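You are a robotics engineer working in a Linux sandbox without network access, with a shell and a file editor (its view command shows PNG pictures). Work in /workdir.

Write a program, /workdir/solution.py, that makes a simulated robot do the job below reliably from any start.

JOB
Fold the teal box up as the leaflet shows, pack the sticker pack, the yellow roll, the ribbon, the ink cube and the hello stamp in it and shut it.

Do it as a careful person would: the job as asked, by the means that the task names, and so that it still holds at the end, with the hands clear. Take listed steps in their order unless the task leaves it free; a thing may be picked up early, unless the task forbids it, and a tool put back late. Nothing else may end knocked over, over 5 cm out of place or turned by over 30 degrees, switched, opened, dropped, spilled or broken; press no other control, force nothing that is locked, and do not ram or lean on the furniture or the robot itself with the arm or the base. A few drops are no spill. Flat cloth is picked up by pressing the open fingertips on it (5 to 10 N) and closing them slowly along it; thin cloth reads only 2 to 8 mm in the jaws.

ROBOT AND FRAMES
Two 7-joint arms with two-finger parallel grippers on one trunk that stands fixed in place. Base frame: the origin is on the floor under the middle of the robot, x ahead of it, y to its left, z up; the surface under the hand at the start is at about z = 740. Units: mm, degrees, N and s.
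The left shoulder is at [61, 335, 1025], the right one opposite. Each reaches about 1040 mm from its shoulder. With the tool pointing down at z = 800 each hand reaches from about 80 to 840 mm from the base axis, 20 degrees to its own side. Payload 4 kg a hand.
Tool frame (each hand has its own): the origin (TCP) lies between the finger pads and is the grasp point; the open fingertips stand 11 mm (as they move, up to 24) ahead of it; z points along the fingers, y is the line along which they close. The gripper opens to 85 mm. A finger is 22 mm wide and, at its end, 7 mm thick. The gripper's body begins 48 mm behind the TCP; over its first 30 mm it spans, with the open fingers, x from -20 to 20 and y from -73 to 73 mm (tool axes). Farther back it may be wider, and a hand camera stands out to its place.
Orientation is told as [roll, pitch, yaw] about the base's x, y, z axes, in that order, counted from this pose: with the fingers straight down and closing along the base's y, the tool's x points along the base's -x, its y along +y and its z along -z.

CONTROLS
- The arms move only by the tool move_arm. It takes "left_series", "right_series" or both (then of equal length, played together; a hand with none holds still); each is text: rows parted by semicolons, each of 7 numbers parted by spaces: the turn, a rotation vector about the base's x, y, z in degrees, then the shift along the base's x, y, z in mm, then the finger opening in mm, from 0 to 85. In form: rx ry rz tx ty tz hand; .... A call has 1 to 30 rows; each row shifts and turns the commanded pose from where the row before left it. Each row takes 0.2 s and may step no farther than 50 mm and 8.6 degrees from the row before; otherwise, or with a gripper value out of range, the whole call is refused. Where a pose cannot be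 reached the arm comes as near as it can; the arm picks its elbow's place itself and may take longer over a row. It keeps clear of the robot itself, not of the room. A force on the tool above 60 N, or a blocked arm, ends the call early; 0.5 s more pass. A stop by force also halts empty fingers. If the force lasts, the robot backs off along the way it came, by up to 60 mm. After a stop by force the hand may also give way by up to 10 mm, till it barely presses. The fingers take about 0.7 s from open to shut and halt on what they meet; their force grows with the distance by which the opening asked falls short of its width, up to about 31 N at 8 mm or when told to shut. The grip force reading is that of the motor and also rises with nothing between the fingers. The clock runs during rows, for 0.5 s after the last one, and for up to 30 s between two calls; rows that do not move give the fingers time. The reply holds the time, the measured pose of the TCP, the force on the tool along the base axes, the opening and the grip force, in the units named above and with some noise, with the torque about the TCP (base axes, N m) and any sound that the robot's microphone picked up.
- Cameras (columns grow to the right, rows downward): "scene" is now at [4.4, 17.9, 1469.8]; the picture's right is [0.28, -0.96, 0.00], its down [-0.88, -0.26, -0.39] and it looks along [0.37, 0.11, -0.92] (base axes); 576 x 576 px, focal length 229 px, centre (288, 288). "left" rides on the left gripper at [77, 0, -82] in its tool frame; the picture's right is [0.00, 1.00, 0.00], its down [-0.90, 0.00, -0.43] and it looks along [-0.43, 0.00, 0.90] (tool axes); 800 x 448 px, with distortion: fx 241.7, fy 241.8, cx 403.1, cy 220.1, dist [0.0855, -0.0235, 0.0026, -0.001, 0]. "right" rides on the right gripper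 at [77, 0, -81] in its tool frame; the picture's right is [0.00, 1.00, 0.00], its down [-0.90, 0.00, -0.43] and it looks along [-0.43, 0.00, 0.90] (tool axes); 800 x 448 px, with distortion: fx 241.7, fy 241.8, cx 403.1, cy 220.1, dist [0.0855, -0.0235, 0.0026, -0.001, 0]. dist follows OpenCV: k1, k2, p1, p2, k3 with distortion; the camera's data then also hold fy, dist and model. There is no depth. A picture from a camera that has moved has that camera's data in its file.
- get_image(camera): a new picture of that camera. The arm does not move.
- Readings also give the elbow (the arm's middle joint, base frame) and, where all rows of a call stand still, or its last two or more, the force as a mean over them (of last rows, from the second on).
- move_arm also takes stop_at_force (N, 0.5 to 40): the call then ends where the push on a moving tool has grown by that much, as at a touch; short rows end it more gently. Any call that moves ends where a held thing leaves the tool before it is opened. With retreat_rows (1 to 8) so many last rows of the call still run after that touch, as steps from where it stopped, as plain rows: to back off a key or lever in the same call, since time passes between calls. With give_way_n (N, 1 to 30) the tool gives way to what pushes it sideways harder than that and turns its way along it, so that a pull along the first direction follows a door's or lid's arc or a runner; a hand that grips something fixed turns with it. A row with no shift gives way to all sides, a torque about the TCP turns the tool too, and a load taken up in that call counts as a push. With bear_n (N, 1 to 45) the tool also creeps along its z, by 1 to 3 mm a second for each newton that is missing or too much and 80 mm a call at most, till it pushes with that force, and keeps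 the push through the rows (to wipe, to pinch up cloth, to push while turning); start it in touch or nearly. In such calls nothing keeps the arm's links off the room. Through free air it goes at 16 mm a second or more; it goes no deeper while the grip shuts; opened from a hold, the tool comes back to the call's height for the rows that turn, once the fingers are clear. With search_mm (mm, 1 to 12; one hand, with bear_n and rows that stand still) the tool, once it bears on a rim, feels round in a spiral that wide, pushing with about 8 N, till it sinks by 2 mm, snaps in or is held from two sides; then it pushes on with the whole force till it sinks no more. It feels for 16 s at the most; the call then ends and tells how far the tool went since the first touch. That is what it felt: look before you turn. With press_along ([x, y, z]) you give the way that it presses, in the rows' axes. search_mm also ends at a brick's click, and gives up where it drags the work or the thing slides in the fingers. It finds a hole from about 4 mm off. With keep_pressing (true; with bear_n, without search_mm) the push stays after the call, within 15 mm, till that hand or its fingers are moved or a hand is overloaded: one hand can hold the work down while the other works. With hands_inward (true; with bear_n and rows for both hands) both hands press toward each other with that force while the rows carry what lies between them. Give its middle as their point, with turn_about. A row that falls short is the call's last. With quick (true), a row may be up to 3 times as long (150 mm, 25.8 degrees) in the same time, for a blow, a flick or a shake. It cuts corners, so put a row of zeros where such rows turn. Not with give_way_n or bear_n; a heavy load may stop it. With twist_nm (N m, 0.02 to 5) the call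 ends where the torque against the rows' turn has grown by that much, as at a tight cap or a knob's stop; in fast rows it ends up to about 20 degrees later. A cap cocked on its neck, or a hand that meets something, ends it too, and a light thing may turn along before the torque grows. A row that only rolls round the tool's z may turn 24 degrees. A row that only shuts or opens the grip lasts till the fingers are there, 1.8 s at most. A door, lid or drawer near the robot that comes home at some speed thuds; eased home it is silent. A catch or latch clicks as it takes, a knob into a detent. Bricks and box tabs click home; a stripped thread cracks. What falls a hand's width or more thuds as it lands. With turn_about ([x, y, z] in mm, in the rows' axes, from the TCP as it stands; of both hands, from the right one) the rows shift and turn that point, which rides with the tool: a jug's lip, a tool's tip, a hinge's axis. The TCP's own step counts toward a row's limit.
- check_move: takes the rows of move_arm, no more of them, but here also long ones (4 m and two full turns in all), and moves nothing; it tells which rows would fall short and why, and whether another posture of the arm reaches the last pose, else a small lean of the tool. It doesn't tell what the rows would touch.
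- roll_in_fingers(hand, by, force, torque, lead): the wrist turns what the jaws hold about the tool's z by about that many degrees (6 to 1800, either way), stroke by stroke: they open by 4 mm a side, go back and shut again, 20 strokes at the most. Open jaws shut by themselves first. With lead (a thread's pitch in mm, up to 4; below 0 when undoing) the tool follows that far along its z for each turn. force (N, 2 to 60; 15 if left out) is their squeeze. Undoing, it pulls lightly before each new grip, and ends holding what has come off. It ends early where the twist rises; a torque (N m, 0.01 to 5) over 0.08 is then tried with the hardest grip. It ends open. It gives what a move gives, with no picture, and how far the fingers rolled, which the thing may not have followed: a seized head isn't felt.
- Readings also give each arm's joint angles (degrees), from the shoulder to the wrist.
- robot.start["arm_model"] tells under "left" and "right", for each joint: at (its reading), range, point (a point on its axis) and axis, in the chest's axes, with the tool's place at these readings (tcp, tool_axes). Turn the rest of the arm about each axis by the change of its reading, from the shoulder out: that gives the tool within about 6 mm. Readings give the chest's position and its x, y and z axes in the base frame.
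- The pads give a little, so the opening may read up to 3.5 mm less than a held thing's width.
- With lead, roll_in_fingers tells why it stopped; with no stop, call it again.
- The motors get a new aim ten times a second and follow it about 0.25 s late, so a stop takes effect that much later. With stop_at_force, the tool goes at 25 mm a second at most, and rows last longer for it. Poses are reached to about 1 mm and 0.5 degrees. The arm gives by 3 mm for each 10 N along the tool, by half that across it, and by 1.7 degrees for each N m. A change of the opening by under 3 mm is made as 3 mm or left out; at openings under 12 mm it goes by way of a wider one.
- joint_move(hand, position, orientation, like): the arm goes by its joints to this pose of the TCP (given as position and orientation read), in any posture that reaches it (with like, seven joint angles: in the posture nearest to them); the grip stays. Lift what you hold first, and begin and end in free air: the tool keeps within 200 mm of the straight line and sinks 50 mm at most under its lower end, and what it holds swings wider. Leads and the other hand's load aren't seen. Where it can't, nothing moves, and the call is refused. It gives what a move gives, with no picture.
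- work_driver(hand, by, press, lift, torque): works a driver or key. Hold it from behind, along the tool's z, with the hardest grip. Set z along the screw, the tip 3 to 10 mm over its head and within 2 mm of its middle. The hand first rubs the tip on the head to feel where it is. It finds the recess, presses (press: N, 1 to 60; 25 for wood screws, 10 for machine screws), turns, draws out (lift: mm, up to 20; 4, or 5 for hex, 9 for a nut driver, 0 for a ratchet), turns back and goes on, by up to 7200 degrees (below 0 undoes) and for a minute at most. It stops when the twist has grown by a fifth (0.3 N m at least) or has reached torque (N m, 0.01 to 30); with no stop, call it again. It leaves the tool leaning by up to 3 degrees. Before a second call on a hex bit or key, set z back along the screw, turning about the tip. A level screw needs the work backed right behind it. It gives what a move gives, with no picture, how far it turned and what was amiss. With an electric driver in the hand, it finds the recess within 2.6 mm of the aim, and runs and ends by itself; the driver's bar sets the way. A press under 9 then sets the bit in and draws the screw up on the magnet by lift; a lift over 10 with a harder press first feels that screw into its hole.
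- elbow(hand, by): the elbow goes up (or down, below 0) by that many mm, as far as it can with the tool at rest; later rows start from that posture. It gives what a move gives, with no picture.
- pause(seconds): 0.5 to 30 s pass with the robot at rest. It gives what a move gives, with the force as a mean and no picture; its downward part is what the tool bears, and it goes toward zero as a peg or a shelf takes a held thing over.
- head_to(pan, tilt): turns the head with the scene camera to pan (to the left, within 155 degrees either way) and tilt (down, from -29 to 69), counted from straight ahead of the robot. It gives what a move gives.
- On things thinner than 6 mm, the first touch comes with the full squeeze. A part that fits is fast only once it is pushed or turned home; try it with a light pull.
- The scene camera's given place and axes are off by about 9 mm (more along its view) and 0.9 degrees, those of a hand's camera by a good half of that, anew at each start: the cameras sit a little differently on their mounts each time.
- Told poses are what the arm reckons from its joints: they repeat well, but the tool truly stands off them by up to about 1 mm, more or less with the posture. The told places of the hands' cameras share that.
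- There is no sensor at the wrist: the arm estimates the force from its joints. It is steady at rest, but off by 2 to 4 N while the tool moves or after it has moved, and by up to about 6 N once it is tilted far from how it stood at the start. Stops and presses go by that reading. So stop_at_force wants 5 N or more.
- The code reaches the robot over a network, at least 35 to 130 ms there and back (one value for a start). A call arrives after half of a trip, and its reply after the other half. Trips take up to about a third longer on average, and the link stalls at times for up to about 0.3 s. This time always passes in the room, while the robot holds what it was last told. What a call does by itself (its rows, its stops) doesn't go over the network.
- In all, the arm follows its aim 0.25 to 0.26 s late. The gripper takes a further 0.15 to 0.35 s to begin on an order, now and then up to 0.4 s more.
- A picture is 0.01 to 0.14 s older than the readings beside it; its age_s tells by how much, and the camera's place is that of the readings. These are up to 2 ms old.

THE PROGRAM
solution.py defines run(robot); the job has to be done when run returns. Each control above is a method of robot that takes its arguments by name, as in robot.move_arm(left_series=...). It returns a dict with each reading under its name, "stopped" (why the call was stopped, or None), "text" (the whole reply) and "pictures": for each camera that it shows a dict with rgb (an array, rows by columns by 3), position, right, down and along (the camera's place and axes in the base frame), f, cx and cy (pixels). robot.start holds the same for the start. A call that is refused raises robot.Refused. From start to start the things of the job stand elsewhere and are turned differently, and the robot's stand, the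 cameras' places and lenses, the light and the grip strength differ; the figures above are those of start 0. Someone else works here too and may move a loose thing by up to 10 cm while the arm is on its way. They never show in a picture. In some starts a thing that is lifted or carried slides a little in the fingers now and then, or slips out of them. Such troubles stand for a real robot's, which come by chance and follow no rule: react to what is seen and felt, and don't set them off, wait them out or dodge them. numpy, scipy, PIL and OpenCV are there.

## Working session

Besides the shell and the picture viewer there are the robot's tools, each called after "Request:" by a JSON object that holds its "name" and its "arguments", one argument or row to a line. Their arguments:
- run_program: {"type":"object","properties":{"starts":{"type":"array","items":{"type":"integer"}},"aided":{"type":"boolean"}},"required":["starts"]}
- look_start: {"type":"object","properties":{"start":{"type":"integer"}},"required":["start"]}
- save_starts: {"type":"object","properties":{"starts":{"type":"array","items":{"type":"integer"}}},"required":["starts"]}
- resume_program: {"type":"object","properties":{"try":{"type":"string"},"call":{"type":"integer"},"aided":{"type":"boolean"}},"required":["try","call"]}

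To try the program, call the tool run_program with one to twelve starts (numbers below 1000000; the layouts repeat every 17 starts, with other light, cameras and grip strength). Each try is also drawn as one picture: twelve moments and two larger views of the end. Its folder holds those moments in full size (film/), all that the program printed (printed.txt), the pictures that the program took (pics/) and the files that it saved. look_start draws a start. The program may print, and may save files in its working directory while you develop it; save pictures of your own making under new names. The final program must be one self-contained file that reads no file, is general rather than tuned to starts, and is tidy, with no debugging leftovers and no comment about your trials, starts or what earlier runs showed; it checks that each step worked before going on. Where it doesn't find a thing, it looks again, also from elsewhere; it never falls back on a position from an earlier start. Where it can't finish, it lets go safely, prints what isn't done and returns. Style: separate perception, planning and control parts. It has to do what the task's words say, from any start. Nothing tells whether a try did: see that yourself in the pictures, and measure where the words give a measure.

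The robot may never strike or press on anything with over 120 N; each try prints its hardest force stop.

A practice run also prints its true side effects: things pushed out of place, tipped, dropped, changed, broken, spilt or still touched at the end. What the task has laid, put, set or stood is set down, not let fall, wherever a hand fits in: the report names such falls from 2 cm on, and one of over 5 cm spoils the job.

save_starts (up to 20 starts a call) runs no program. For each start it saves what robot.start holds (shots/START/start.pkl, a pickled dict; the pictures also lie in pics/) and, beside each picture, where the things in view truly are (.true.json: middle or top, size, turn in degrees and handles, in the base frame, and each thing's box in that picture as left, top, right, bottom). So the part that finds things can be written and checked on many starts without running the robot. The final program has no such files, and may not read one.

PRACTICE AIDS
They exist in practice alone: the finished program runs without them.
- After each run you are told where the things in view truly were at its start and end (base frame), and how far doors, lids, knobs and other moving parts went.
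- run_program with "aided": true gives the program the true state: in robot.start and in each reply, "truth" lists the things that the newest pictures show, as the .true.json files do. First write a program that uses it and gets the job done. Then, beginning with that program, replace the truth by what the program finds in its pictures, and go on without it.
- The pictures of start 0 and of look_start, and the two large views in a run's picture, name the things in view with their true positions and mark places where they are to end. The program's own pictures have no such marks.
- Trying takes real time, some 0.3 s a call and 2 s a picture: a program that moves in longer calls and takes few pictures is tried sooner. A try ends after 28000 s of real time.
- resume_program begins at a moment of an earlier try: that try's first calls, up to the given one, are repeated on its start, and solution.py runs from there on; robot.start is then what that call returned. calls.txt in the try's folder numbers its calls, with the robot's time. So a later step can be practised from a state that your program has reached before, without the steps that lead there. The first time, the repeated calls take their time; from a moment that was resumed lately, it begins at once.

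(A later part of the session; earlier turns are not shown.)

```bash
cd /workdir; cat src/p0_model.py; cat dev/hook.py dev/x_w.py
```

```text
"""Folds the teal mailer box, packs five things in it and shuts it.

Lengths are in mm, angles in degrees, forces in N.  The box frame has its origin on the table
under the middle of the box's base; v points to the front wall, u to the far side and z up.
"""
import itertools
import math
import re
from collections import namedtuple

import cv2
import numpy as np
from scipy.optimize import minimize
from scipy.spatial.transform import Rotation
from scipy.special import logsumexp

LEFT, RIGHT = 'left', 'right'
HANDS = (LEFT, RIGHT)
TABLE_TOP = 740.0


class Setback(Exception):
    """A try at a step went wrong; the step may be tried again."""


class Failure(Exception):
    """A step cannot be done."""


def vec(*values):
    return np.array(values, float)


def sind(angle):
    return math.sin(math.radians(angle))


def cosd(angle):
    return math.cos(math.radians(angle))


def wrap(angle, period=360):
    return (angle + period / 2) % period - period / 2


def rotation(vector):
    """The matrix of a rotation vector in degrees."""
    return cv2.Rodrigues(np.radians(np.asarray(vector, float)))[0]


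def about_z(angle):
    return rotation((0, 0, angle))


def other(hand):
    return LEFT if hand == RIGHT else RIGHT


# ======================================================================================
# The box
# ======================================================================================

CARD = 3.0
Panel = namedtuple('Panel', 'parent point axis outline')


def _panels():
    """Each panel of the flat blank: its hinge on its parent and its convex outline."""
    def span(half, v0, v1):
        return [(-half, v0), (half, v0), (half, v1), (-half, v1)]

    panels = {
        'base': Panel(None, None, None, span(86, -81, 81)),
        'front': Panel('base', (0, 81), (1, 0, 0), span(87.2, 81, 126.5)),
        'rim': Panel('front', (0, 126.5), (1, 0, 0), span(83, 126.5, 133.5)),
        'inner': Panel('rim', (0, 133.5), (1, 0, 0), [(-82.8, 133.5), (82.8, 133.5), (80, 176), (-80, 176)]),
        'back': Panel('base', (0, -81), (-1, 0, 0), span(86, -126, -81)),
        'lid': Panel('back', (0, -126), (-1, 0, 0), span(81, -277, -126)),
        'flap': Panel('lid', (0, -277), (-1, 0, 0), [(-65.4, -315.4), (65.4, -315.4), (77.8, -277), (-77.8, -277)]),
    }
    for side, s in (('far', 1), ('near', -1)):
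        def mirrored(*outline):
            return [(s * u, v) for u, v in outline][::s]

        panels[side + ' side'] = Panel('base', (86 * s, 0), (0, -s, 0), mirrored(
            (86, -79), (130.9, -79), (130.9, 77.5), (86, 77.5)))
        panels[side + ' front ear'] = Panel(side + ' side', (0, 77.5), (1, 0, 0), mirrored(
            (89, 77.5), (128.5, 77.5), (128.5, 117.2), (118.6, 136.9), (89, 136.9)))
        panels[side + ' back ear'] = Panel(side + ' side', (0, -79), (-1, 0, 0), mirrored(
            (89.4, -130.3), (118.8, -130.3), (129.2, -110.3), (129.2, -79), (89.4, -79)))
        panels[side + ' wing'] = Panel('lid', (81 * s, 0), (0, -s, 0), mirrored(
            (81, -273), (118.6, -257.7), (118.6, -173.3), (107.5, -152), (93.8, -136.8), (81, -132)))
        panels[side + ' tab'] = Panel('inner', (0, 176), (1, 0, 0), mirrored(
            (30, 176), (63, 176), (63, 179), (30, 179)))
    return panels


PANELS = _panels()


class Box(namedtuple('Box', 'x y yaw angles on_lid rigid', defaults=({}, False, ()))):
    """Where the box is on the table and how far each crease is folded.

    With `on_lid`, the back wall and the lid lie on the table and the tray is tipped up instead.
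    The creases named in `rigid` are locked and need no measuring.
    """

    @property
    def origin(self):
        return vec(self.x, self.y, TABLE_TOP)

    def moved(self, x, y, yaw):
        return self._replace(x=x, y=y, yaw=yaw)

    def folded(self, angles):
        return self._replace(angles={**self.angles, **angles})

    def angle(self, name):
        return self.angles.get(name, 0.0)

    def to_base(self, points):
        return np.asarray(points, float) @ about_z(self.yaw).T + self.origin

    def from_base(self, points):
        return (np.asarray(points, float) - self.origin) @ about_z(self.yaw)

    def distance_to(self, box):
        """How far the box's front and back ends lie from those of another place, at most."""
        ends = [(0, 150, 0), (0, -200, 0)]
        return np.linalg.norm(self.to_base(ends) - box.to_base(ends), axis=1).max()

    def frames(self):
        """For each panel, the turn and the shift that take it from the flat blank to its place."""
        def hinged(frame, panel, angle):
            fold, point = rotation(vec(*panel.axis) * angle), vec(*panel.point, CARD / 2)
            return frame[0] @ fold, frame[0] @ (point - fold @ point) + frame[1]

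        frames = {'base': hinged((about_z(self.yaw), self.origin), PANELS['back'], -self.angle('back') * self.on_lid)}
        for name, panel in PANELS.items():
            if panel.parent:
                frames[name] = hinged(frames[panel.parent], panel, self.angle(name))
        return np.array([f[0] for f in frames.values()]), np.array([f[1] for f in frames.values()])


# ---- practice hook ----
import pickle as _pk, sys as _sys, traceback as _tb
np.set_printoptions(suppress=True, precision=1, linewidth=200)
_RESUME = None
_STOP_AFTER = None
_WATCH = ()
_N = {'left side': 'far side', 'right side': 'near side', 'left front ear': 'far front ear', 'left back ear': 'far back ear', 'right front ear': 'near front ear',
      'right back ear': 'near back ear', 'front wall': 'front', 'wall top': 'rim', 'inner wall': 'inner', 'back wall': 'back', 'lid': 'lid', 'lid flap': 'flap',
      'left lid wing': 'far wing', 'right lid wing': 'near wing'}
class _Log:
    def __init__(s, robot):
        s.robot, s.start, s.Refused, s.n, s.t, s.truth, s.f, s.npic = robot, robot.start, robot.Refused, 0, 0, {}, open('log.txt', 'w'), 0
        s.states = {}
    def dump(s):
        job = s.job
        s.states[s.n] = (s.n, s.step, dict(settled=dict(job.settled), fallen=set(job.fallen), lifted=set(job.lifted), mounts=job.mounts, clutter=job.clutter, table=job.table and tuple(job.table), things={n: tuple(t) for n, t in job.things.items()},
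                         hold=next((k for k, v in globals().items() if k.startswith('HOLD_') and v is job.hold), None), box=tuple(job.box), aims={h: tuple(a) for h, a in job.arms.aims.items()}))
    def say(s, *a): print('%d t%.0f' % (s.n, s.t), *a, file=s.f, flush=True)
    def __getattr__(s, name):
        def call(**k):
            r = getattr(s.robot, name)(**k); s.n += 1; s.t = r.get('time', s.t)
            for t in (r.get('truth') or []): s.truth[t['name']] = t
            fr = _sys._getframe(1)
            while fr.f_code.co_name in ('move', 'go', 'shift', 'settle', 'view', '<listcomp>'): fr = fr.f_back
            if name == 'move_arm':
                heard = re.search(r'heard:[^\n]*', r['text'])
                s.say('  .', fr.f_code.co_name, fr.f_lineno, *['%s %s F%s w%.1f' % (h[0], s.job.box.from_base(r[h+'_position']).round(), (vec(*r[h+'_ft_force']) @ about_z(s.job.box.yaw)).round(), r[h+'_width']) for h in HANDS],
                      s.job.angles(*_WATCH), heard.group(0) if heard else '', r['stopped'] or '', r['text'] if 'out of reach' in r['text'] else '')
            else: s.npic += name == 'get_image'; s.say('  .', name, k, 'pic', s.npic)
            s.dump()
            return r
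        return call
def _dev(robot):
    log = _Log(robot); job = Job(log); log.job = job
    mb = measure_box
    def measure_box2(views, box, choices=()):
        b = mb(views, box, choices); T = log.truth
        out = ['M', *['%.2f' % agreement([v], b) for v in views], 'all %.2f' % agreement(views, b), vec(*b[:3])]
        if 'teal box' in T:
            t = T['teal box']; c = (b.frames()[0][0] @ vec(0, 0, 1.5)+b.frames()[1][0])
            out += ['err', vec(c[0]-t['centre'][0], c[1]-t['centre'][1], wrap(b.yaw-t['yaw']-180))]
        for k, n in _N.items():
            t = T.get('teal box '+k, {}).get('now')
            if n in b.angles or (t and abs(t) > 3): out.append('%s %.0f/%s' % (''.join(w[0] for w in n.split()) if ' ' in n else n, b.angle(n), '?' if t is None else '%.0f' % t))
        log.say(*out)
        _pk.dump(dict(npic=log.npic, cams=[v.camera for v in views], box=tuple(box), choices=list(choices), out=tuple(b), mounts=job.mounts,
                      truth={n: T.get('teal box '+k, {}).get('now') for k, n in _N.items()}), open('m%03d.pkl' % log.n, 'wb'))
        return b
    globals()['measure_box'] = measure_box2
    ft = find_things
    def find_things2(view, table, box, around=None, fallen=()):
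        things = ft(view, table, box, around, fallen); out = []
        for n, t in things.items():
            tr = log.truth.get(n)
            out.append("%s %s" % (n.split()[-1]+"_SIDE"*t.on_side, np.r_[box.from_base((t.x, t.y, 0))[:2], t.yaw-box.yaw]) + (' e%s' % vec(t.x-tr['centre'][0], t.y-tr['centre'][1], 0 if t.kind.round else wrap(t.yaw-tr['yaw'], 90)) if tr else ''))
        log.say('T', view.camera, *out); return things
    globals()['find_things'] = find_things2
    globals()['print'] = lambda *a, **k: (__import__('builtins').print(*a, **k), None if 'file' in k else log.say('!!', *a))
    steps = job.steps(); log.step = 0
    def angles(*names): return ' '.join('%s=%.1f' % (n, log.truth.get('teal box '+k, {}).get('now', -99)) for k, n in _N.items() if n in names)
    job.log, job.angles = log, angles
    if _RESUME:
        log.n, log.step, state = _pk.load(open(_RESUME, 'rb'))
        job.box = Box(*state['box'][:5]); job.box = job.box.folded(LOCKED_TRAY)._replace(rigid=tuple(LOCKED_TRAY)) if log.step > 3 else job.box; job.settled = {'far back ear': 88, 'near back ear': 88} if log.step > 2 else state.get('settled', {}); job.lifted = state.get('lifted', set(list(SLOTS)[:max(0, log.step-7)])); job.fallen = state.get('fallen', set()); job.arms.aims = {h: Pose(*a) for h, a in state['aims'].items()}
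        job.mounts, job.clutter, job.table = state['mounts'], state['clutter'], Table(*state['table'])
        job.things = {n: Thing(*t) for n, t in state['things'].items()}
        job.hold = state['hold'] and globals()[state['hold']]
    try:
        if 'experiment' in globals():
            if not experiment(job, job.arms): return
        for i, (name, step) in list(enumerate(steps))[log.step:]:
            log.step = i; log.dump(); log.say('=====', i, name)
            try: step()
            except (Failure, Setback) as p:
                print('Stopped at', name, p); job.give_up(); return
            if i == _STOP_AFTER: break
        print('done t=%.0f' % log.t)
    finally:
        log.dump(); _pk.dump(log.states, open('states.pkl', 'wb'))
run = _dev

_WATCH = ('front', 'rim', 'inner')
```

```bash
cd /workdir; sed -n 1,330p src/p1_perception.py
```

```text
# ======================================================================================
# Perception
# ======================================================================================

class View:
    """A picture with its camera.  `mount` corrects the told camera: turn, shift, edge bleed."""

    def __init__(self, camera, picture, mount=None):
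        self.camera = camera
        self.rgb = np.asarray(picture['rgb'], np.float32)
        self.told_position = vec(*picture['position'])
        axes = np.array([picture['right'], picture['down'], picture['along']], float).T
        self.told_axes = Rotation.from_matrix(axes).as_matrix()
        self.focal = vec(picture['f'], picture.get('fy') or picture['f'])
        self.centre = vec(picture['cx'], picture['cy'])
        dist = picture.get('dist')
        self.dist = np.zeros(5) if dist is None else vec(*dist)
        self.set_mount(np.zeros(7) if mount is None else mount)

    def set_mount(self, mount):
        self.axes = self.told_axes @ rotation(mount[:3])
        self.position = self.told_position + self.told_axes @ mount[3:6]
        self.bleed = mount[6]

    def project(self, points):
        """Pixels of points; those out of the lens's field land far outside the picture."""
        local = (np.asarray(points, float) - self.position) @ self.axes
        depth = np.maximum(local[..., 2], 1e-3)
        x, y = local[..., 0] / depth, local[..., 1] / depth
        r2 = np.minimum(x * x + y * y, 3.6)
        k1, k2, p1, p2, k3 = self.dist
        radial = 1 + r2 * (k1 + r2 * (k2 + r2 * k3))
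        bent = np.stack([x * radial + 2 * p1 * x * y + p2 * (r2 + 2 * x * x),
                         y * radial + 2 * p2 * x * y + p1 * (r2 + 2 * y * y)], -1)
        return np.where(r2[..., None] < 3.6, self.centre + self.focal * bent, -1e4)

    def rays(self, pixels):
        matrix = np.array([[self.focal[0], 0, self.centre[0]], [0, self.focal[1], self.centre[1]], [0, 0, 1]])
        flat = cv2.undistortPoints(np.asarray(pixels, float).reshape(-1, 1, 2), matrix, self.dist)[:, 0]
        return np.c_[flat, np.ones(len(flat))] @ self.axes.T

    def on_plane(self, pixels, z):
        rays = self.rays(pixels)
        return self.position + rays * ((z - self.position[2]) / np.minimum(rays[:, 2], -1e-3))[:, None]

    def shows(self, pixels, margin=2):
        size = vec(*self.rgb.shape[1::-1])
        return ((pixels >= margin) & (pixels <= size - 1 - margin)).all(-1)

    def colours(self, pixels):
        pixels = np.asarray(pixels, np.float32)
        grid = pixels.reshape(-1, pixels.shape[-2], 2)
        found = cv2.remap(self.rgb, grid[..., 0], grid[..., 1], cv2.INTER_LINEAR)
        return found.reshape(*pixels.shape[:-1], 3)


class Plan:
    """A view redrawn on a level plane, its rows along the base's x and its columns along y."""

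    def __init__(self, view, corner, size, z, step):
        self.view, self.corner, self.z, self.step = view, vec(*corner), z, step
        self.x, self.y = np.meshgrid(*(c + np.arange(0.0, s, step) for c, s in zip(corner, size)), indexing='ij')
        self.rgb = view.colours(view.project(np.stack([self.x, self.y, np.full_like(self.x, z)], -1)))

    def place(self, cells):
        """The x and y of OpenCV points (column, row)."""
        return self.corner + self.step * np.asarray(cells, float)[..., ::-1]

    def flatten(self, points):
        """The x and y at which the plan shows these points."""
        eye = self.view.position
        return (eye + (points - eye) * ((self.z - eye[2]) / np.minimum(points[:, 2] - eye[2], -20))[:, None])[:, :2]

    def shadow_of(self, points):
        """The cells that the convex body with these corners covers."""
        cells = np.round(8 * (self.flatten(points) - self.corner)[:, ::-1] / self.step).astype(np.int32)
        return cv2.fillConvexPoly(np.zeros(self.x.shape, np.uint8), cv2.convexHull(cells), 1, shift=3) > 0

    def disc(self, diameter):
        cells = 2 * int(diameter / self.step / 2) + 1
        return cv2.getStructuringElement(cv2.MORPH_ELLIPSE, (cells, cells))

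    def morph(self, mask, operation, diameter):
        return cv2.morphologyEx(mask.astype(np.uint8), operation, self.disc(diameter)) > 0

    def against_table(self, sample):
        """The colours divided by that of the bare table nearby, which fills most of `sample`."""
        table = np.median(self.rgb[sample], 0) + 1
        for blur in (90, 35):
            bare = is_table((self.rgb + 1) / table, 1.3).astype(np.float32)[..., None] * sample[..., None]
            size = (max(8, self.rgb.shape[1] // 4), max(8, self.rgb.shape[0] // 4))
            sums = cv2.resize(np.dstack([(self.rgb + 1) * bare + 1e-3 * table, bare + 1e-3]).astype(np.float32),
                              size, interpolation=cv2.INTER_AREA)
            sums = cv2.resize(cv2.GaussianBlur(sums, (0, 0), blur / self.step / 4), self.rgb.shape[1::-1])
            table = sums[..., :3] / sums[..., 3:]
        return cv2.GaussianBlur(((self.rgb + 1) / table).astype(np.float32), (0, 0), 0.7)


def is_teal(rgb):
    r, g, b = np.moveaxis(rgb, -1, 0)
    return (g - r > 0.14 * (g + r) + 3) & (b > 0.62 * g) & (b < 1.3 * g)


def is_black(rgb):
    return (rgb.max(-1) < 48) & ~is_teal(rgb)


def is_table(ratio, brightest=1.2):
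    """For colours relative to the table's: grey, from its own brightness down to a shadow's."""
    grey = ratio.max(-1) < 1.14 * ratio.min(-1)
    return grey & (ratio.mean(-1) > 0.6) & (ratio.mean(-1) < brightest)


def _outline_samples(step=4.0):
    """Points along each panel's outline: panel, place, outward direction, whether it is cut."""
    rows = []
    for index, (name, panel) in enumerate(PANELS.items()):
        corners = np.array(panel.outline, float)
        for a, b in zip(corners, np.roll(corners, -1, 0)):
            length = np.linalg.norm(b - a)
            along = (b - a) / length
            out = vec(along[1], -along[0])
            for s in np.arange(3, length - 2, step):
                beyond = a + s * along + 0.5 * out
                cut = not any(cv2.pointPolygonTest(np.float32(p.outline), tuple(beyond), False) >= 0
                              for p in PANELS.values())
                rows.append((index, *(a + s * along), *out, cut))
    rows = np.array(rows)
    flat = np.zeros((len(rows), 1))
    return rows[:, 0].astype(int), np.c_[rows[:, 1:3], flat], np.c_[rows[:, 3:5], flat], rows[:, 5] > 0


EDGE_PANEL, EDGE_PLACE, EDGE_OUT, EDGE_CUT = _outline_samples()


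def placed(frames, panels, points):
    """Points of the flat blank at their places on the folded box."""
    return np.einsum('nij,nj->ni', frames[0][panels], points) + frames[1][panels]


def first_hits(frames, eye, points):
    """For the rays from eye through points: the share of the way at which they first meet card."""
    nearest = np.full(len(points), np.inf)
    for panel, turn, shift in zip(PANELS.values(), *frames):
        start, rays = (eye - shift) @ turn, (points - eye) @ turn
        corners = np.array(panel.outline, float)
        sides = np.roll(corners, -1, 0) - corners
        for face in (0, CARD):
            share = (face - start[2]) / np.where(np.abs(rays[:, 2]) < 1e-9, 1e-9, rays[:, 2])
            offset = (start[:2] + rays[:, :2] * share[:, None])[:, None] - corners
            inside = (sides[:, 0] * offset[..., 1] - sides[:, 1] * offset[..., 0] >= 0).all(1)
            nearest = np.where(inside & (share > 0), np.minimum(nearest, share), nearest)
    return nearest


class Edges(namedtuple('Edges', 'view panels places pixels normals')):
    """Points on the box's edges: their places on the blank and in a view, and their outward way."""

    def only(self, chosen):
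        return Edges(self.view, *(part[chosen] for part in self[1:]))


def expected_edges(view, box):
    """The places where the view should show a teal face end at a cut or against the room."""
    frames = box.frames()
    turns = frames[0][EDGE_PANEL]
    sight = view.position - placed(frames, EDGE_PANEL, EDGE_PLACE + vec(0, 0, CARD / 2))
    distance = np.linalg.norm(sight, axis=1)
    sight = np.einsum('nij,ni->nj', turns, sight) / distance[:, None]
    places = EDGE_PLACE + np.outer(sight[:, 2] > 0, vec(0, 0, CARD))
    points = placed(frames, EDGE_PANEL, places)
    pixels = view.project(points)
    along = np.cross(vec(0, 0, 1), EDGE_OUT)
    tangents = view.project(placed(frames, EDGE_PANEL, places + along)) - pixels
    cut_width = CARD * (sight * EDGE_OUT).sum(1) * EDGE_CUT * view.focal[0] / distance
    across = np.outer(np.sign(sight[:, 2]) * (cut_width > 0), vec(0, 0, -1))
    outward = view.project(placed(frames, EDGE_PANEL, places + EDGE_OUT + across)) - pixels
    normals = tangents[:, ::-1] * vec(1, -1) / np.maximum(np.linalg.norm(tangents, axis=1), 1e-9)[:, None]
    normals *= np.sign((normals * outward).sum(1))[:, None]
    keep = view.shows(pixels, 5) & ((np.abs(sight[:, 2]) > 0.12) | (cut_width > 1.5))
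    keep &= (1 - first_hits(frames, view.position, points)) * distance < 2
    index = np.flatnonzero(keep)
    if len(index):
        beside = view.position + view.rays(pixels[index] + 3 * normals[index])
        open_air = np.isinf(first_hits(frames, view.position, beside))
        index = index[open_air | (cut_width[index] > 1.5)]
    return Edges(view, EDGE_PANEL[index], places[index], pixels[index], normals[index])


def seen_edges(edges, reach):
    """The edges moved, by up to `reach` pixels, to where teal does end in the picture."""
    if not len(edges.pixels):
        return edges
    offsets = np.arange(-reach - 7, reach + 7.1, 0.5)
    pixels = edges.pixels[:, None] + offsets[:, None] * edges.normals[:, None]
    rgb = edges.view.colours(pixels)
    level = cv2.GaussianBlur(rgb[..., 1] - rgb[..., 0], (5, 1), 1.0)

    def shifted(values, by):
        return np.roll(values, -by, 1)

    drop = shifted(level, -2) - shifted(level, 2)
    teal, black = is_teal(rgb), is_black(rgb)
    good = (drop >= shifted(drop, -1)) & (drop > shifted(drop, 1)) & (np.abs(offsets) <= reach)
    good &= shifted(teal, -4) & shifted(teal, -7) & edges.view.shows(pixels, 4)
    good &= np.minimum(shifted(level, 3), shifted(level, 5)) < 0.35 * shifted(level, -5)
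    good &= (drop > 0.35 * shifted(level, -5)) & ~(shifted(black, 8) & shifted(black, 13))
    best = np.where(good, np.abs(offsets), np.inf).argmin(1)
    rows = np.flatnonzero(good.any(1))
    before, peak, after = (drop[rows, best[rows] + k] for k in (-1, 0, 1))
    offset = offsets[best[rows]] + 0.25 * (after - before) / np.maximum(2 * peak - before - after, 1e-6)
    return Edges(edges.view, edges.panels[rows], edges.places[rows],
                 edges.pixels[rows] + offset[:, None] * edges.normals[rows], edges.normals[rows])


def edge_misses(found, box):
    frames = box.frames()
    return np.concatenate([((e.view.project(placed(frames, e.panels, e.places)) - e.pixels) * e.normals).sum(1)
                           + e.view.bleed for e in found])


def robust_step(misses, values, start, spreads, scale):
    """One Gauss-Newton step on misses(values), held near `start` by the spreads."""
    now = misses(values)
    slopes = np.array([(misses(values + 0.02 * unit) - now) / 0.02 for unit in np.eye(len(values))]).T
    weights = 1 / (1 + (now / scale) ** 2) ** 2 / (2 * scale) ** 2
    normal = slopes.T @ (slopes * weights[:, None]) + np.diag(spreads ** -2.0)
    return values - np.linalg.solve(normal, slopes.T @ (weights * now) + (values - start) / spreads ** 2)


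def fit_edges(views, build, spreads, reaches, unsure=()):
    """The values, about zero, for which the box build(values) best matches the views' edges.

    The edges of the panels named in `unsure` are left out.
    """
    values = start = np.zeros(len(spreads))
    sure = np.array([name not in unsure for name in PANELS])
    for reach in reaches:
        box, found = build(values), []
        for view in views:
            edges = expected_edges(view, box)
            found.append(seen_edges(edges.only(sure[edges.panels]), reach))
        for _ in range(2):
            values = robust_step(lambda v: edge_misses(found, build(v)), values, start,
                                 vec(*spreads), max(0.6, reach / 3))
    return values


def calibrate(views, box):
    """The place of the flat blank and the mounts of the views' cameras, fitted together."""
    cameras = sorted({view.camera for view in views})

    def mounts(values):
        return {camera: values[3 + 7 * i:10 + 7 * i] for i, camera in enumerate(cameras)}

    def build(values):
        for view in views:
            view.set_mount(mounts(values)[view.camera])
        return box.moved(*(vec(*box[:3]) + values[:3]))

    spreads = [20, 20, 4]
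    for camera in cameras:
        spreads += [0.8, 0.8, 0.8, 6, 6, 9, 0.2] if camera == 'scene' else [0.6, 0.6, 0.6, 4, 4, 6, 0.3]
    values = fit_edges(views, build, spreads, (36, 26, 18, 12, 8, 5, 3, 2, 2))
    return build(values), mounts(values)


def edge_counts(views, box, reach=2):
    """How many of the box's edge points the views show in place, and how many they should."""
    found = expected = 0
    for view in views:
        edges = expected_edges(view, box)
        if len(edges.pixels):
            edges = edges.only(~is_black(view.colours(edges.pixels - 2 * edges.normals)))
            found += len(seen_edges(edges, reach).pixels)
            expected += len(edges.pixels)
    return found, expected


def agreement(views, box):
    found, expected = edge_counts(views, box)
    return found / (expected + 15)


def refine_box(views, box, reaches, unsure=()):
    names = [name for name, angle in box.angles.items() if abs(angle) > 2 and name not in (*unsure, *box.rigid)]

    def build(values):
        angles = {name: box.angle(name) + change for name, change in zip(names, values[3:])}
        return box.moved(*(vec(*box[:3]) + values[:3])).folded(angles)

    return build(fit_edges(views, build, [4, 4, 1.5] + [3] * len(names), reaches, unsure))


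def cover_test(view, box, step=10):
    """A function that counts the spots round the box where a model of it and the view's teal disagree."""
    rows, columns = view.rgb.shape[:2]
    pixels = np.mgrid[step // 2:columns:step, step // 2:rows:step].reshape(2, -1).T
    rgb, points = view.colours(pixels), view.on_plane(pixels, TABLE_TOP)
    keep = ~is_black(rgb) & (np.abs(box.from_base(points) + vec(0, 60, 0)) < (260, 380, 1)).all(1)
    points, teal = points[keep], is_teal(rgb[keep])
    return lambda model: np.sum(np.isfinite(first_hits(model.frames(), view.position, points)) != teal)


def measure_box(views, box, choices=()):
    """The box as the views show it; `choices` lists angles that the last step may have left."""
    unsure = set()
    for name, panel in PANELS.items():
        if panel.parent in unsure or choices and all(name in angles for angles in choices):
            unsure.add(name)
    if box.on_lid and 'back' in unsure:
        unsure = set(PANELS) - {'lid', 'flap', 'far wing', 'near wing'}
    box = refine_box(views, box, (12, 7, 4), unsure)
    if not choices:
        return refine_box(views, box, (5, 3, 2))
    tests = [cover_test(view, box) for view in views]

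    def support(candidate, reach=2):
        found, expected = edge_counts(views, candidate, reach)
        return found - 0.35 * expected - sum(test(candidate) for test in tests)

    candidates = sorted([box.folded(angles) for angles in choices], key=lambda b: -support(b, 3))
    return max([refine_box(views, candidate, (5, 3, 2)) for candidate in candidates[:4]], key=support)


def panel_corners(box):
    """The corners of each panel, in the base frame."""
    return [np.c_[panel.outline, np.full(len(panel.outline), CARD)] @ turn.T + shift
```

```bash
cd /workdir; sed -n 330,570p src/p1_perception.py
```

```text
    return [np.c_[panel.outline, np.full(len(panel.outline), CARD)] @ turn.T + shift
            for panel, turn, shift in zip(PANELS.values(), *box.frames())]


def box_shadow(plan, box):
    return np.any([plan.shadow_of(corners) for corners in panel_corners(box)], 0)


def search_box(view, box, yaws):
    """The box, folded as it is, where its shape best covers the teal in the view, or None."""
    plan = Plan(view, (-200, -1200), (1400, 2100), TABLE_TOP + CARD, 5)
    teal = is_teal(plan.rgb).astype(np.float32)
    best, found = 0.5, None
    for yaw in yaws:
        stencil = Plan(view, (box.x - 380, box.y - 380), (760, 760), plan.z, plan.step)
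        inside = box_shadow(stencil, box.moved(box.x, box.y, yaw))
        weights = (2.0 * inside - stencil.morph(inside, cv2.MORPH_DILATE, 50)) / inside.sum()
        _, score, _, cell = cv2.minMaxLoc(cv2.matchTemplate(teal, weights.astype(np.float32), cv2.TM_CCORR))
        if score > best:
            best, found = score, box.moved(*(plan.place(cell) + 380), yaw)
    return found


def seek_box(view, box, choices):
    """The box after it has moved far, folded as before or as some of the choices say, or None."""
    shapes = [box] + [box.folded(angles) for angles in choices[::1 + len(choices) // 8]]
    found = [search_box(view, shape, box.yaw + np.arange(-40, 41, 4)) for shape in shapes]
    found = [refine_box([view], place, (6, 4, 2)) for place in found if place]
    return max(found, key=lambda place: agreement([view], place), default=None)


Table = namedtuple('Table', 'near right leaflets')
LEAFLET_WIDTH, LEAFLET_HEIGHT, LEAFLET_SLOPE = 420, 265, 0.36


def find_table(view, box):
    """The table's near edge (x), its right end (y) and the foot lines of the leaflets on it."""
    plan = Plan(view, (60, -1000), (900, 1700), TABLE_TOP, 2.5)
    card = plan.morph(box_shadow(plan, box), cv2.MORPH_DILATE, 10)
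    ratio = plan.against_table((np.abs(plan.x - box.x - 30) < 120) & ~card)
    bare = plan.morph(is_table(ratio, 1.3) & (ratio.mean(-1) > 0.7), cv2.MORPH_OPEN, 10)

    def end_of(places, start, known, axis):
        share = (bare & known).sum(axis) / np.maximum(known.sum(axis), 1)
        gone = places[(places < start) & (share < 0.4)]
        return gone.max() + plan.step / 2 if len(gone) else places[0]

    near = end_of(plan.x[:, 0], box.x, ~card & (np.abs(plan.y - box.y - 100) < 400), 1)
    right = end_of(plan.y[0], box.y - 290, ~card & (np.abs(plan.x - near - 180) < 160), 0)
    return Table(near, right, find_leaflets(plan, (plan.x > near + 150) & (plan.y > right + 20), ratio))


def find_leaflets(plan, region, ratio):
    """Long straight lines behind which the grey table turns to pale card."""
    def behind(values, by):
        return np.roll(values, -round(by / plan.step), 0)

    light = cv2.GaussianBlur(np.log(plan.rgb.mean(-1) + 1), (0, 0), 1.0)
    rise = behind(light, 2.5) - behind(light, -2.5)
    step = region & (rise >= behind(rise, 2.5)) & (rise > behind(rise, -2.5)) & (rise > 0.04)
    step &= np.maximum(behind(light, 5), behind(light, 15)) > np.maximum(behind(light, -12), behind(light, -22)) + 0.07
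    step &= behind(ratio.max(-1) < 1.2 * ratio.min(-1), -15) & behind(ratio.max(-1) < 1.5 * ratio.min(-1), 5)
    points = np.c_[plan.x[step], plan.y[step]]
    feet = []
    while len(points):
        best = points[:0]
        for slant in np.arange(-25, 25.1, 0.5):
            depth = points @ vec(cosd(slant), sind(slant))
            counts, bins = np.histogram(depth, np.arange(0, 1300, 2.0))
            counts = np.convolve(counts, np.ones(3), 'same')
            line = points[np.abs(depth - bins[counts.argmax()] - 1) < 4]
            line = line[line[:, 1].argsort()]
            ends = np.searchsorted(line[:, 1], line[:, 1] + LEAFLET_WIDTH + 10)
            first = (ends - np.arange(len(line))).argmax()
            best = max(best, line[first:ends[first]], key=len)
        if len(best) * plan.step < 110:
            break
        slope = np.polyfit(best[:, 1], best[:, 0], 1)
        feet.append([vec(np.polyval(slope, y), y) for y in best[[0, -1], 1]])
        hidden = (points[:, 0] > np.polyval(slope, points[:, 1]) - 10) \
            & (np.abs(points[:, 1] - best[[0, -1], 1].mean()) < np.ptp(best[:, 1]) / 2 + 30)
        points = points[~hidden]
    return feet


Kind = namedtuple('Kind', 'length width height round vivid')
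KINDS = {
    'ribbon': Kind(42, 42, 18, True, True),
    'ink cube': Kind(33, 33, 19, False, True),
    'yellow roll': Kind(47, 47, 22, True, True),
    'sticker pack': Kind(70, 50, 16, False, False),
    'hello stamp': Kind(50, 30, 20, False, False),
}
TRAY_MOUTH = [(u, v, 46) for u in (-81, 81) for v in (-75, 72)]
TRAY_SHADE = 1.5


class Thing(namedtuple('Thing', 'name x y z yaw on_side', defaults=(False,))):
    """One of the things to pack; z is the height of its underside, yaw that of its length."""

    @property
    def kind(self):
        kind = KINDS[self.name]
        return kind._replace(width=kind.height, height=kind.width) if self.on_side else kind

    def postures(self):
        """The ways in which it may lie after a fall."""
        kind = KINDS[self.name]
        return [self._replace(on_side=on_side) for on_side in (False, True)[:1 + (kind.width < 40)]]

    def outline(self):
        if self.kind.round:
            turns = np.linspace(0, 2 * np.pi, 32, endpoint=False)
            unit = np.c_[np.cos(turns), np.sin(turns)]
        else:
            unit = np.array([(1, 1), (-1, 1), (-1, -1), (1, -1)])
        return unit * vec(*self.kind[:2]) / 2 @ about_z(self.yaw)[:2, :2].T + vec(self.x, self.y)

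    def corners(self):
        return np.array([(*p, self.z + h) for p in self.outline() for h in (0, self.kind.height)])


def in_tray(point, box):
    return np.abs(box.from_base(point)).max() < 85


def is_part_of(thing, others):
    """Whether what looks like a pale thing may be no more than the label on one of the others."""
    return not thing.kind.vivid and any(cv2.pointPolygonTest(np.float32(other.outline()), thing[1:3], True) > -3
                                        for other in others)


def colour_masks(ratio):
    """For each thing, the cells that have its colour."""
    r, g, b = np.moveaxis(ratio, -1, 0)
    lit = ratio.max(-1) > 0.3
    return {
        'ribbon': lit & (g > 1.3 * r) & (b < 0.72 * g),
        'ink cube': lit & (b > 1.2 * g) & (r > 0.98 * g) & (b > 1.08 * r),
        'yellow roll': lit & (b < 0.55 * g) & (g > 0.72 * r) & (g < 1.2 * r),
        'sticker pack': (r > 1.05) & (r > 0.96 * g) & (r < 1.5 * g) & (b > 0.92 * g),
        'hello stamp': lit & (b > 0.42 * g) & (b < 0.9 * g) & (r > 0.98 * g) & (r < 1.6 * g),
    }


def leaflet_corners(foot):
    back = vec(LEAFLET_SLOPE * LEAFLET_HEIGHT, 0, LEAFLET_HEIGHT)
    return np.array([vec(*end, TABLE_TOP) + offset for end in foot for offset in (0, back, vec(200, 0, 0))])


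def patches(plan, mask, least, most):
    """The connected parts of a mask, filled to their hulls, with an area in the range (mm2)."""
    for contour in cv2.findContours(mask.astype(np.uint8), cv2.RETR_EXTERNAL, cv2.CHAIN_APPROX_NONE)[0]:
        hull = cv2.convexHull(contour)
        if least < cv2.contourArea(hull) * plan.step ** 2 < most:
            yield cv2.fillConvexPoly(np.zeros(mask.shape, np.uint8), hull, 1) > 0


def find_things(view, table, box, around=None, fallen=()):
    """The things to pack that the view shows, on the whole table or in a square `around` a place.

    Those named in `fallen` may lie on their sides.
    """
    if around is None:
        plan = Plan(view, (table.near, table.right), (650, 1400), TABLE_TOP + 18, 2.5)
    else:
        plan = Plan(view, vec(*around) - 190, (380, 380), TABLE_TOP + 18, 2.5 if view.camera == 'scene' else 1.25)
    top = (plan.x > table.near + 4) & (plan.y > table.right + 6) & (plan.rgb.max(-1) > 0)
    for foot in table.leaflets:
        top &= ~plan.morph(plan.shadow_of(leaflet_corners(foot)), cv2.MORPH_DILATE, 16)
    card = is_teal(plan.rgb)
    sample = top & ~card & ~is_black(plan.rgb) & (plan.x < table.near + 420)
    if sample.mean() < 0.02:
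        return {}
    ratio = plan.against_table(sample)
    if box.angle('front') > 80:
        ratio[plan.shadow_of(box.to_base(TRAY_MOUTH))] *= TRAY_SHADE
    colours = colour_masks(ratio)
    grey = (ratio.max(-1) < 1.14 * ratio.min(-1)) & (ratio.mean(-1) < 1.2) & (plan.rgb.min(-1) < 243)
    cool = (ratio[..., 0] < np.minimum(0.93 * ratio[..., 1], 1.3)) & (ratio[..., 2] > 0.8 * ratio[..., 1])
    dark = top & ~card & (ratio.max(-1) < 0.5) & (view.camera == 'scene')
    matter = top & (~grey & ~cool & ~is_black(plan.rgb) & (ratio.max(-1) > 0.3) | colours['ribbon'])
    fringe = plan.morph(np.pad(plan.rgb.max(-1) == 0, 1, constant_values=True), cv2.MORPH_DILATE, 5)[1:-1, 1:-1]
    things = {}
    for name, kind in KINDS.items():
        area, found = kind.length * kind.width, []
        seeds = plan.morph(matter & colours[name] if kind.vivid else matter, cv2.MORPH_CLOSE, 2 * plan.step)
        seeds = plan.morph(seeds, cv2.MORPH_OPEN, 2 * plan.step)
        for patch in patches(plan, seeds, 0.35 * area, 2.6 * area):
            if colours[name][patch].mean() < 0.1 or (patch & fringe).any():
                continue
            body = patch | matter & plan.morph(patch, cv2.MORPH_DILATE, 4 * plan.step * kind.vivid)
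            middle = vec(plan.x[patch].mean(), plan.y[patch].mean(), TABLE_TOP)
            inside = in_tray(middle, box)
            guess = Thing(name, *middle + vec(0, 0, CARD * inside), 0)
            cost, thing = min(fit_silhouette(plan, way, body) for way in (guess.postures() if name in fallen else [guess]))
            crowding = dark[plan.morph(patch, cv2.MORPH_DILATE, 40) & ~patch].mean()
            if cost < 1.2 + 0.6 * plan.step + 1.2 * inside:
                found.append((cost + 20 * crowding, thing))
        if found and min(found)[0] < 6:
            things[name] = min(found)[1]
            matter &= ~plan.morph(plan.shadow_of(things[name].corners()), cv2.MORPH_DILATE, 4 * plan.step)
    return things


def fit_silhouette(plan, guess, mask):
    """The misfit and the thing, placed so that its outline in the plan best matches the mask's.

    The mask may hold the thing's top alone, where its sides lie in deep shade.
    """
    ways = np.array([(cosd(a), sind(a)) for a in range(0, 360, 6)])
    seen = (np.c_[plan.x[mask], plan.y[mask]] @ ways.T).max(0) + plan.step / 2
    slopes = np.c_[ways, np.ones(len(ways))]
    fits = []
    for yaw, top_only in itertools.product([0] if guess.kind.round else np.arange(-90, 90, 1.5), (0, 1)):
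        misses = seen - (plan.flatten(guess._replace(yaw=yaw).corners()[top_only::1 + top_only]) @ ways.T).max(0)
        weights = np.ones(len(ways))
        for _ in range(4):
            shift = np.linalg.lstsq(slopes * weights[:, None], misses * weights, rcond=None)[0]
            left = np.abs(misses - slopes @ shift)
            weights = 1 / np.sqrt(1 + (left / plan.step) ** 2)
        cost = np.minimum(left, 4 * plan.step).mean() + 0.6 * max(0, abs(shift[2]) - plan.step) + 0.4 * top_only
        fits.append((cost, guess._replace(x=guess.x + shift[0], y=guess.y + shift[1], yaw=yaw)))
    return min(fits)


def find_clutter(view, box, table, things):
    """Whatever else is on the table, as points with a guess of its height."""
    plan = Plan(view, (table.near + 12, table.right + 12), (410, 1300), TABLE_TOP, 5)
    known = [leaflet_corners(foot) for foot in table.leaflets] + [thing.corners() for thing in things]
    card = is_teal(plan.rgb) & plan.morph(box_shadow(plan, box), cv2.MORPH_DILATE, 60)
    known = np.any([card, box_shadow(plan, box)] + [plan.shadow_of(corners) for corners in known], 0)
    free = ~plan.morph(known, cv2.MORPH_DILATE, 20)
    clutter = plan.morph(free & ~is_table(plan.against_table(free), 1.5), cv2.MORPH_OPEN, 10)
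    points = [np.zeros((0, 3))]
    for patch in patches(plan, clutter, 300, 25000):
        height = 32 if patch.sum() * plan.step ** 2 < 2500 else 130
        points.append(np.c_[plan.x[patch], plan.y[patch], np.full(patch.sum(), TABLE_TOP + height)][::3])
    return np.vstack(points)
```

```bash
cd /workdir; sed -n 1,290p src/p2_planning.py
```

```text
# ======================================================================================
# Planning
# ======================================================================================
# A pose holds the TCP, the attitude (yaw, lean toward +u, lean toward +v) and the opening, in
# the box frame.  A part that is None stays as it is.

Pose = namedtuple('Pose', 'position attitude width', defaults=(None, None, None))
STILL = Pose()
POINTING_DOWN = np.diag([-1.0, 1.0, -1.0])
SHOULDERS = {LEFT: vec(61, 335, 1025), RIGHT: vec(61, -335, 1025)}
SIGNS = {LEFT: 1, RIGHT: -1}
WRIST_BEHIND_TCP = 310


def tool_axes(attitude):
    yaw, lean_u, lean_v = attitude
    return rotation((-lean_v, lean_u, 0)) @ about_z(yaw) @ POINTING_DOWN


def attitude_of(axes, about_yaw):
    """The attitude of these tool axes, with the yaw within half a turn of `about_yaw`."""
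    up = -axes[:, 2]
    leans = math.degrees(math.acos(np.clip(up[2], -1, 1))) * up[:2] / max(np.linalg.norm(up[:2]), 1e-9)
    roll = tool_axes((0, *leans)).T @ axes
    return vec(about_yaw + wrap(-math.degrees(math.atan2(roll[1, 0], roll[0, 0])) - about_yaw), *leans)


def turned(attitude, angle):
    return vec(attitude[0] + angle, *(about_z(angle)[:2, :2] @ attitude[1:]))


def arm_to(hand, position, attitude):
    """The distance and the bearing from the shoulder to the wrist for a pose in the base frame."""
    arm = position - WRIST_BEHIND_TCP * tool_axes(attitude)[:, 2] - SHOULDERS[hand]
    return np.linalg.norm(arm), math.degrees(math.atan2(arm[1], arm[0]))


def within_reach(hand, box, pose):
    attitude = turned(vec(*pose.attitude), box.yaw)
    distance, bearing = arm_to(hand, box.to_base(pose.position), attitude)
    return 258 < distance < 712 and 30 < SIGNS[hand] * (attitude[0] - bearing) < 310


def tip_ahead(width):
    """How far the fingertips stand ahead of the TCP; they swing on 57.5 mm links."""
    return math.sqrt(57.5 ** 2 - (width / 2 - 5.5) ** 2) - 33


def finger_points(width):
    tip = tip_ahead(width)
    pads = [(x, s * (width / 2 + 7), tip - up) for x in (-11, 11) for s in (-1, 1) for up in range(0, 38, 2)]
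    backs = [(x, s * (width / 2 + 13.5), tip - up) for x in (-7.5, 7.5) for s in (-1, 1) for up in range(6, 38, 2)]
    return np.array(pads + backs)


def tips_at(point, attitude, width=0):
    """The middle of the fingertips over a point and their lowest corner at its height."""
    axes = tool_axes(attitude)
    position = vec(*point) - axes[:, 2] * tip_ahead(width)
    position[2] = point[2] - (finger_points(width) @ axes[2]).min()
    return Pose(position, attitude, width)


def pad_at(point, attitude, facing, width):
    """The lower edge of the pad that faces a direction at a point."""
    axes = tool_axes(attitude)
    edge = vec(0, -np.sign(axes[:, 1] @ facing) * width / 2, tip_ahead(width))
    return Pose(vec(*point) - axes @ edge, attitude, width)


def above(pose, z):
    return pose._replace(position=vec(*pose.position[:2], z))


def nudged(pose, *shift):
    return pose._replace(position=pose.position + vec(*shift))


# ---- folding -------------------------------------------------------------------------

class FlatFold:
    """A panel that lies flat and is raised by its free edge with one pad of an open hand.

    The pad butts against the edge and prises it up by friction until the crease gives.  Then it
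    sweeps the panel well past its place, since the card springs back.  All along the hand leans
    `away` from the hand that holds the card down, toed in so that the pad's low corner leads.
    """

    def __init__(self, name, hand, hinge, out, length, yaw, away, leans, sweep, least, slide=0):
        self.name, self.hand, self.length, self.yaw, self.leans = name, hand, length, yaw, leans
        self.hinge, self.out, self.away = vec(*hinge, 0), vec(*out, 0), vec(*away, 0)
        self.sweep, self.least, self.slide = sweep, least, slide

    def at(self, distance, z, lean=12, progress=0):
        aside = np.interp(progress, (0, 1), self.leans)
        yaw = self.yaw - 3 * (1 - progress) * np.cross(self.away, self.out)[2]
        point = self.hinge + distance * self.out + progress * self.slide * self.away + vec(0, 0, z + 11 * sind(aside))
        return pad_at(point, (yaw, *(lean * self.out + aside * self.away)[:2]), -self.out, 60)

    def ready(self):
        return self.at(self.length + 7, 12, 6)

    def pushing(self, depth):
        return self.at(self.length - depth, -2, 6)

    def prising(self, depth):
        """Up to 40 degrees with the push kept on, then back out."""
        lead = 1.5 - 2.5 * self.out[0]

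        def pose(angle, depth, lead):
            radius = self.length - depth
            return self.at(radius * cosd(angle) - lead * sind(angle),
                           0.6 + radius * sind(angle) + lead * cosd(angle), 6)

        up = [pose(angle, depth, lead) for angle in range(0, 41, 4)]
        down = [pose(30, depth - 4, lead - 2), pose(22, depth - 5, lead / 2 - 2),
                pose(16, depth - 6, lead / 2 - 3), pose(16, -4, 0)]
        return up + [STILL] * 2, down

    def lifting(self):
        rise = [self.at(self.length * cosd(a) - 8, max(2.8, self.length * sind(a) - 7))
                for a in (15, 20, 25, 32, 40, 50, 60)]
        return [self.at(self.length + 5, 2.5), self.at(self.length - 8, 2.5)] + rise

    def on_arc(self, angle):
        radius = self.length - 8
        return self.at(radius * cosd(angle) + 2 * sind(angle), 1.5 + radius * sind(angle) - 2 * cosd(angle),
                       progress=np.clip((angle - 60) / 50, 0, 1))

    def sweeping(self, top):
        return [self.on_arc(angle) for angle in (*range(70, top, 8), top)]

    def leaving(self, top):
        rest = 0.5 * top
        out = self.at(self.length * cosd(rest - 25) + 6, self.length - 6, progress=1)
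        watch = nudged(above(out, 125), *(-self.out * 90 * abs(self.out[0])))
        return [self.on_arc(angle) for angle in range(top - 12, int(rest) + 10, -12)] + [out, above(out, 100), watch]

    def choices(self):
        """Where it may come to rest; a side's ears are bent outward on the way."""
        ears = [name for name, panel in PANELS.items() if panel.parent == self.name]
        return [{self.name: angle, **dict.fromkeys(ears, bend)} for angle in range(0, 113, 4)
                for bend in ((-14, -25, -36) if ears and angle > 60 else (0,))]


class EarFold:
    """An ear of a standing side, swept round into the tray with the shut fingers."""

    def __init__(self, side, end, hand, attitude, sweep, least):
        self.name, self.hand, self.attitude, self.sweep, self.least = f'{side} {end} ear', hand, attitude, sweep, least
        self.side, self.su, self.sv = f'{side} side', (1 if side == 'far' else -1), (1 if end == 'front' else -1)
        self.hinge = vec(88.5 * self.su, PANELS[self.name].point[1], 0)
        self.radius = 40 if end == 'front' else 35

    def at(self, angle, gap=0):
        along = vec(-self.su * sind(angle), self.sv * cosd(angle), 0)
        normal = vec(-self.su * cosd(angle), -self.sv * sind(angle), 0)
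        pose = tips_at(self.hinge + self.radius * along + vec(0, 0, 22), self.attitude)
        points = pose.position + finger_points(0) @ tool_axes(self.attitude).T
        return nudged(pose, *(-normal * (((points[points[:, 2] < 45] - self.hinge) @ normal).max() + CARD / 2 + gap)))

    def ready(self):
        return self.at(-34, 7)

    def sweeping(self, top):
        return [self.at(angle) for angle in (*range(-20, top, 15), top)]

    def leaving(self, top):
        out = self.at(72, 4)
        return [self.at(angle) for angle in range(top - 15, 75, -15)] + [out, above(out, 100)]

    def choices(self, box):
        """Where it may come to rest; its side may sag under the sweep."""
        return [{self.name: angle, self.side: box.angle(self.side) - sag}
                for angle in range(-44, 97, 4) for sag in ((0, 5, 10) if angle > 60 else (0,))]


PARKING = {LEFT: vec(380, 560, TABLE_TOP + 260), RIGHT: vec(380, -560, TABLE_TOP + 260)}
Hold = namedtuple('Hold', 'hand pose')
HOLD_FRONT = Hold(LEFT, tips_at((0, 45, 4), (0, 0, 33)))
HOLD_BACK = Hold(RIGHT, tips_at((0, -45, 4), (-180, 0, -33)))
HOLD_BACK_WALL = Hold(RIGHT, tips_at((0, -106, 4), (-180, 0, -33)))
HOLD_LID = Hold(LEFT, tips_at((-4, -168, 4), (180, -8, 30)))

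SIDES = {
    'far': (FlatFold('far side', RIGHT, (86, 0), (1, 0), 45, -270, (0, -1), (8, 16), 172, 76, 30), HOLD_FRONT),
    'near': (FlatFold('near side', LEFT, (-86, 2), (-1, 0), 45, 90, (0, 1), (8, 18), 172, 76, 30), HOLD_BACK),
}
EARS = (
    (EarFold('far', 'back', RIGHT, (-270, 0, -15), 168, 85), HOLD_FRONT),
    (EarFold('near', 'back', RIGHT, (-270, 15, -15), 168, 85), HOLD_FRONT),
    (EarFold('far', 'front', LEFT, (0, 0, 20), 155, 78), HOLD_BACK),
    (EarFold('near', 'front', LEFT, (0, 0, 15), 155, 78), HOLD_BACK),
)
LID_FOLDS = (
    FlatFold('near wing', RIGHT, (-81, -214), (-1, 0), 38, -270, (0, -1), (12, 18), 172, 92),
    FlatFold('far wing', RIGHT, (81, -214), (1, 0), 38, -270, (0, -1), (12, 18), 172, 92),
    FlatFold('flap', RIGHT, (38, -277), (0, -1), 39, -180, (1, 0), (0, 12), 102, 45),
)

FRONT_EDGE = FlatFold('inner', LEFT, (0, 126.5), (0, 1), 48.5, 0, (1, 0), (0, 0), None, None)
FRONT_WALL = ('front', 'rim', 'inner')
LOCKED_TRAY = {'front': 89.5, 'rim': 81, 'inner': 98, 'far side': 89, 'near side': 89,
               'far front ear': 89.5, 'near front ear': 89.5}
RIM_PRESSER = tips_at((44, 76.5, 48), (-180, 24, -5))


def outer_pad(v, z, lean, width, u=0):
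    """The left hand astride the front wall, placed by the pad that is outside the tray."""
    return pad_at((u, v, z), (0, 0, lean), (0, -1, 0), width)


def curling_path():
    """Pushes the free edge of the front wall up and over, so that its creases give."""
    up = ((181, 2.5), (168, 2.5), (165, 12), (159, 24), (148, 39), (135, 51))
    over = ((118, 56), (102, 57), (86, 55), (72, 51), (62, 46), (58, 41))
    back = ((69, 56), (86, 62), (102, 65), (119, 64), (140, 60), (146, 62))
    return [[outer_pad(v, z, 12, 60) for v, z in part] for part in (up, over, back)]


def rolling_path():
    """Stands the front wall up and tucks the inner wall down, till both lie between the pads."""
    start = ((170, 33, 40, 40),)
    over = ((128, 23, 40, 40), (112, 25, 40, 40), (97, 30, 40, 40), (81, 32, 40, 40), (81, 33, 20, 37), (82, 33, 0, 35))
    down = ((83, 26, 0, 30), (83, 20, 0, 24), (83, 14, 0, 20), (83, 8, 0, 16), (83, 8, 0, 9))
    return [[outer_pad(*pose, u=-42) for pose in part] for part in (start, over, down)]


def rocking_path(*leans):
    """Leans the hand that pinches the doubled wall, which shears the inner wall up or down."""
    return [outer_pad(83, 13, lean, 9, u=-42)._replace(width=0) for lean in leans]


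def front_choices():
    """How the front wall may rest till it is locked.  It draws the sides up or bears them down."""
    names = (*FRONT_WALL, 'far side', 'near side')
    cracked = itertools.product((0, 8), (0, 10, 36), (0, 12))
    curled = itertools.product(range(22, 58, 7), (6, 30, 50), (10, 30, 51, 72), (84,), (84,))
    sagged = [(55, rim, 9, side, side) for rim, side in ((13, 66), (20, 71), (27, 76))]
    return [dict(zip(names, angles)) for angles in (*cracked, *curled, *sagged)]


def tray_lifter(angle, push):
    """The shut fingertips against the front wall, with the tray tipped up by an angle."""
    normal, up = vec(0, cosd(angle), sind(angle)), vec(0, -sind(angle), cosd(angle))
    point, attitude = vec(0, -81, CARD / 2) + (163.5 - push) * normal + 22 * up, (90, 0, 35 - angle / 9)
    axes = tool_axes(attitude)
    position = point - axes[:, 2] * tip_ahead(0)
    return Pose(position - normal * ((position + finger_points(0) @ axes.T - point) @ normal).min(), attitude, 0)


def on_rim(angle, down=0):
    """The shut fingertips on top of the front wall, with the tray tipped up by an angle."""
    lean = 25 - angle / 4
    v, z = vec(-81, CARD / 2) + 160 * vec(cosd(angle), sind(angle)) + 46.5 * vec(-sind(angle), cosd(angle))
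    return tips_at((0, v - 11 * cosd(lean) * (1 - angle / 60), z - down), (260, 0, lean))


def lid_point(back, lid, distance, out):
    """A point on the lid's middle line, `out` above its middle plane."""
    along, normal = vec(0, -cosd(back + lid), sind(back + lid)), vec(0, -sind(back + lid), -cosd(back + lid))
    return vec(0, -81 - 45 * cosd(back), CARD / 2 + 45 * sind(back)) + distance * along + out * normal


def lid_pusher(back, lid, distance, lean, gap=0):
    """The wide open hand with the back of its front fingertip on the lid."""
    attitude, tip = (-180, 0, -lean), tip_ahead(85)
    axes, normal = tool_axes(attitude), vec(0, -sind(back + lid), -cosd(back + lid))
    finger = np.array([(0, -42.5, tip), (0, -49.5, tip), (0, -56, tip - 6)]) @ axes.T
    position = lid_point(back, lid, distance, CARD / 2 + gap) - finger[1]
    return Pose(position - normal * ((finger - finger[1]) @ normal).min(), attitude, 85)


def braced_pusher(lid, gap=0):
    """The front fingertip on the lid while the rear pad keeps the back wall upright."""
    pose = lid_pusher(90, lid, 85, 98 - lid, gap)
    rear = pose.position + tool_axes(pose.attitude) @ vec(0, 42.5, tip_ahead(85))
    return lid_pusher(90, lid, 85 + (-82.8 - rear[1]) / sind(lid), 98 - lid, gap)


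def lid_path(back, lid):
    """From beside the open lid to half shut."""
    start = lid_pusher(back - 2, lid - 2, 140, 38, gap=14) if lid < 20 else lid_pusher(back - 2, lid - 2, 100, 40, gap=20)
    rising = [lid_pusher(b, lid, np.interp(b, (74, 85, 90), (142, 130, 115)) if lid < 20 else 100, 39)
              for b in (*range(int(back), 88, 6), 90)]
    closing = [lid_pusher(90, a, max(88, 115 - 1.2 * a), 40) for a in range(int(lid) + 5, 50, 5)]
    return start, rising + closing + [braced_pusher(52)]
```

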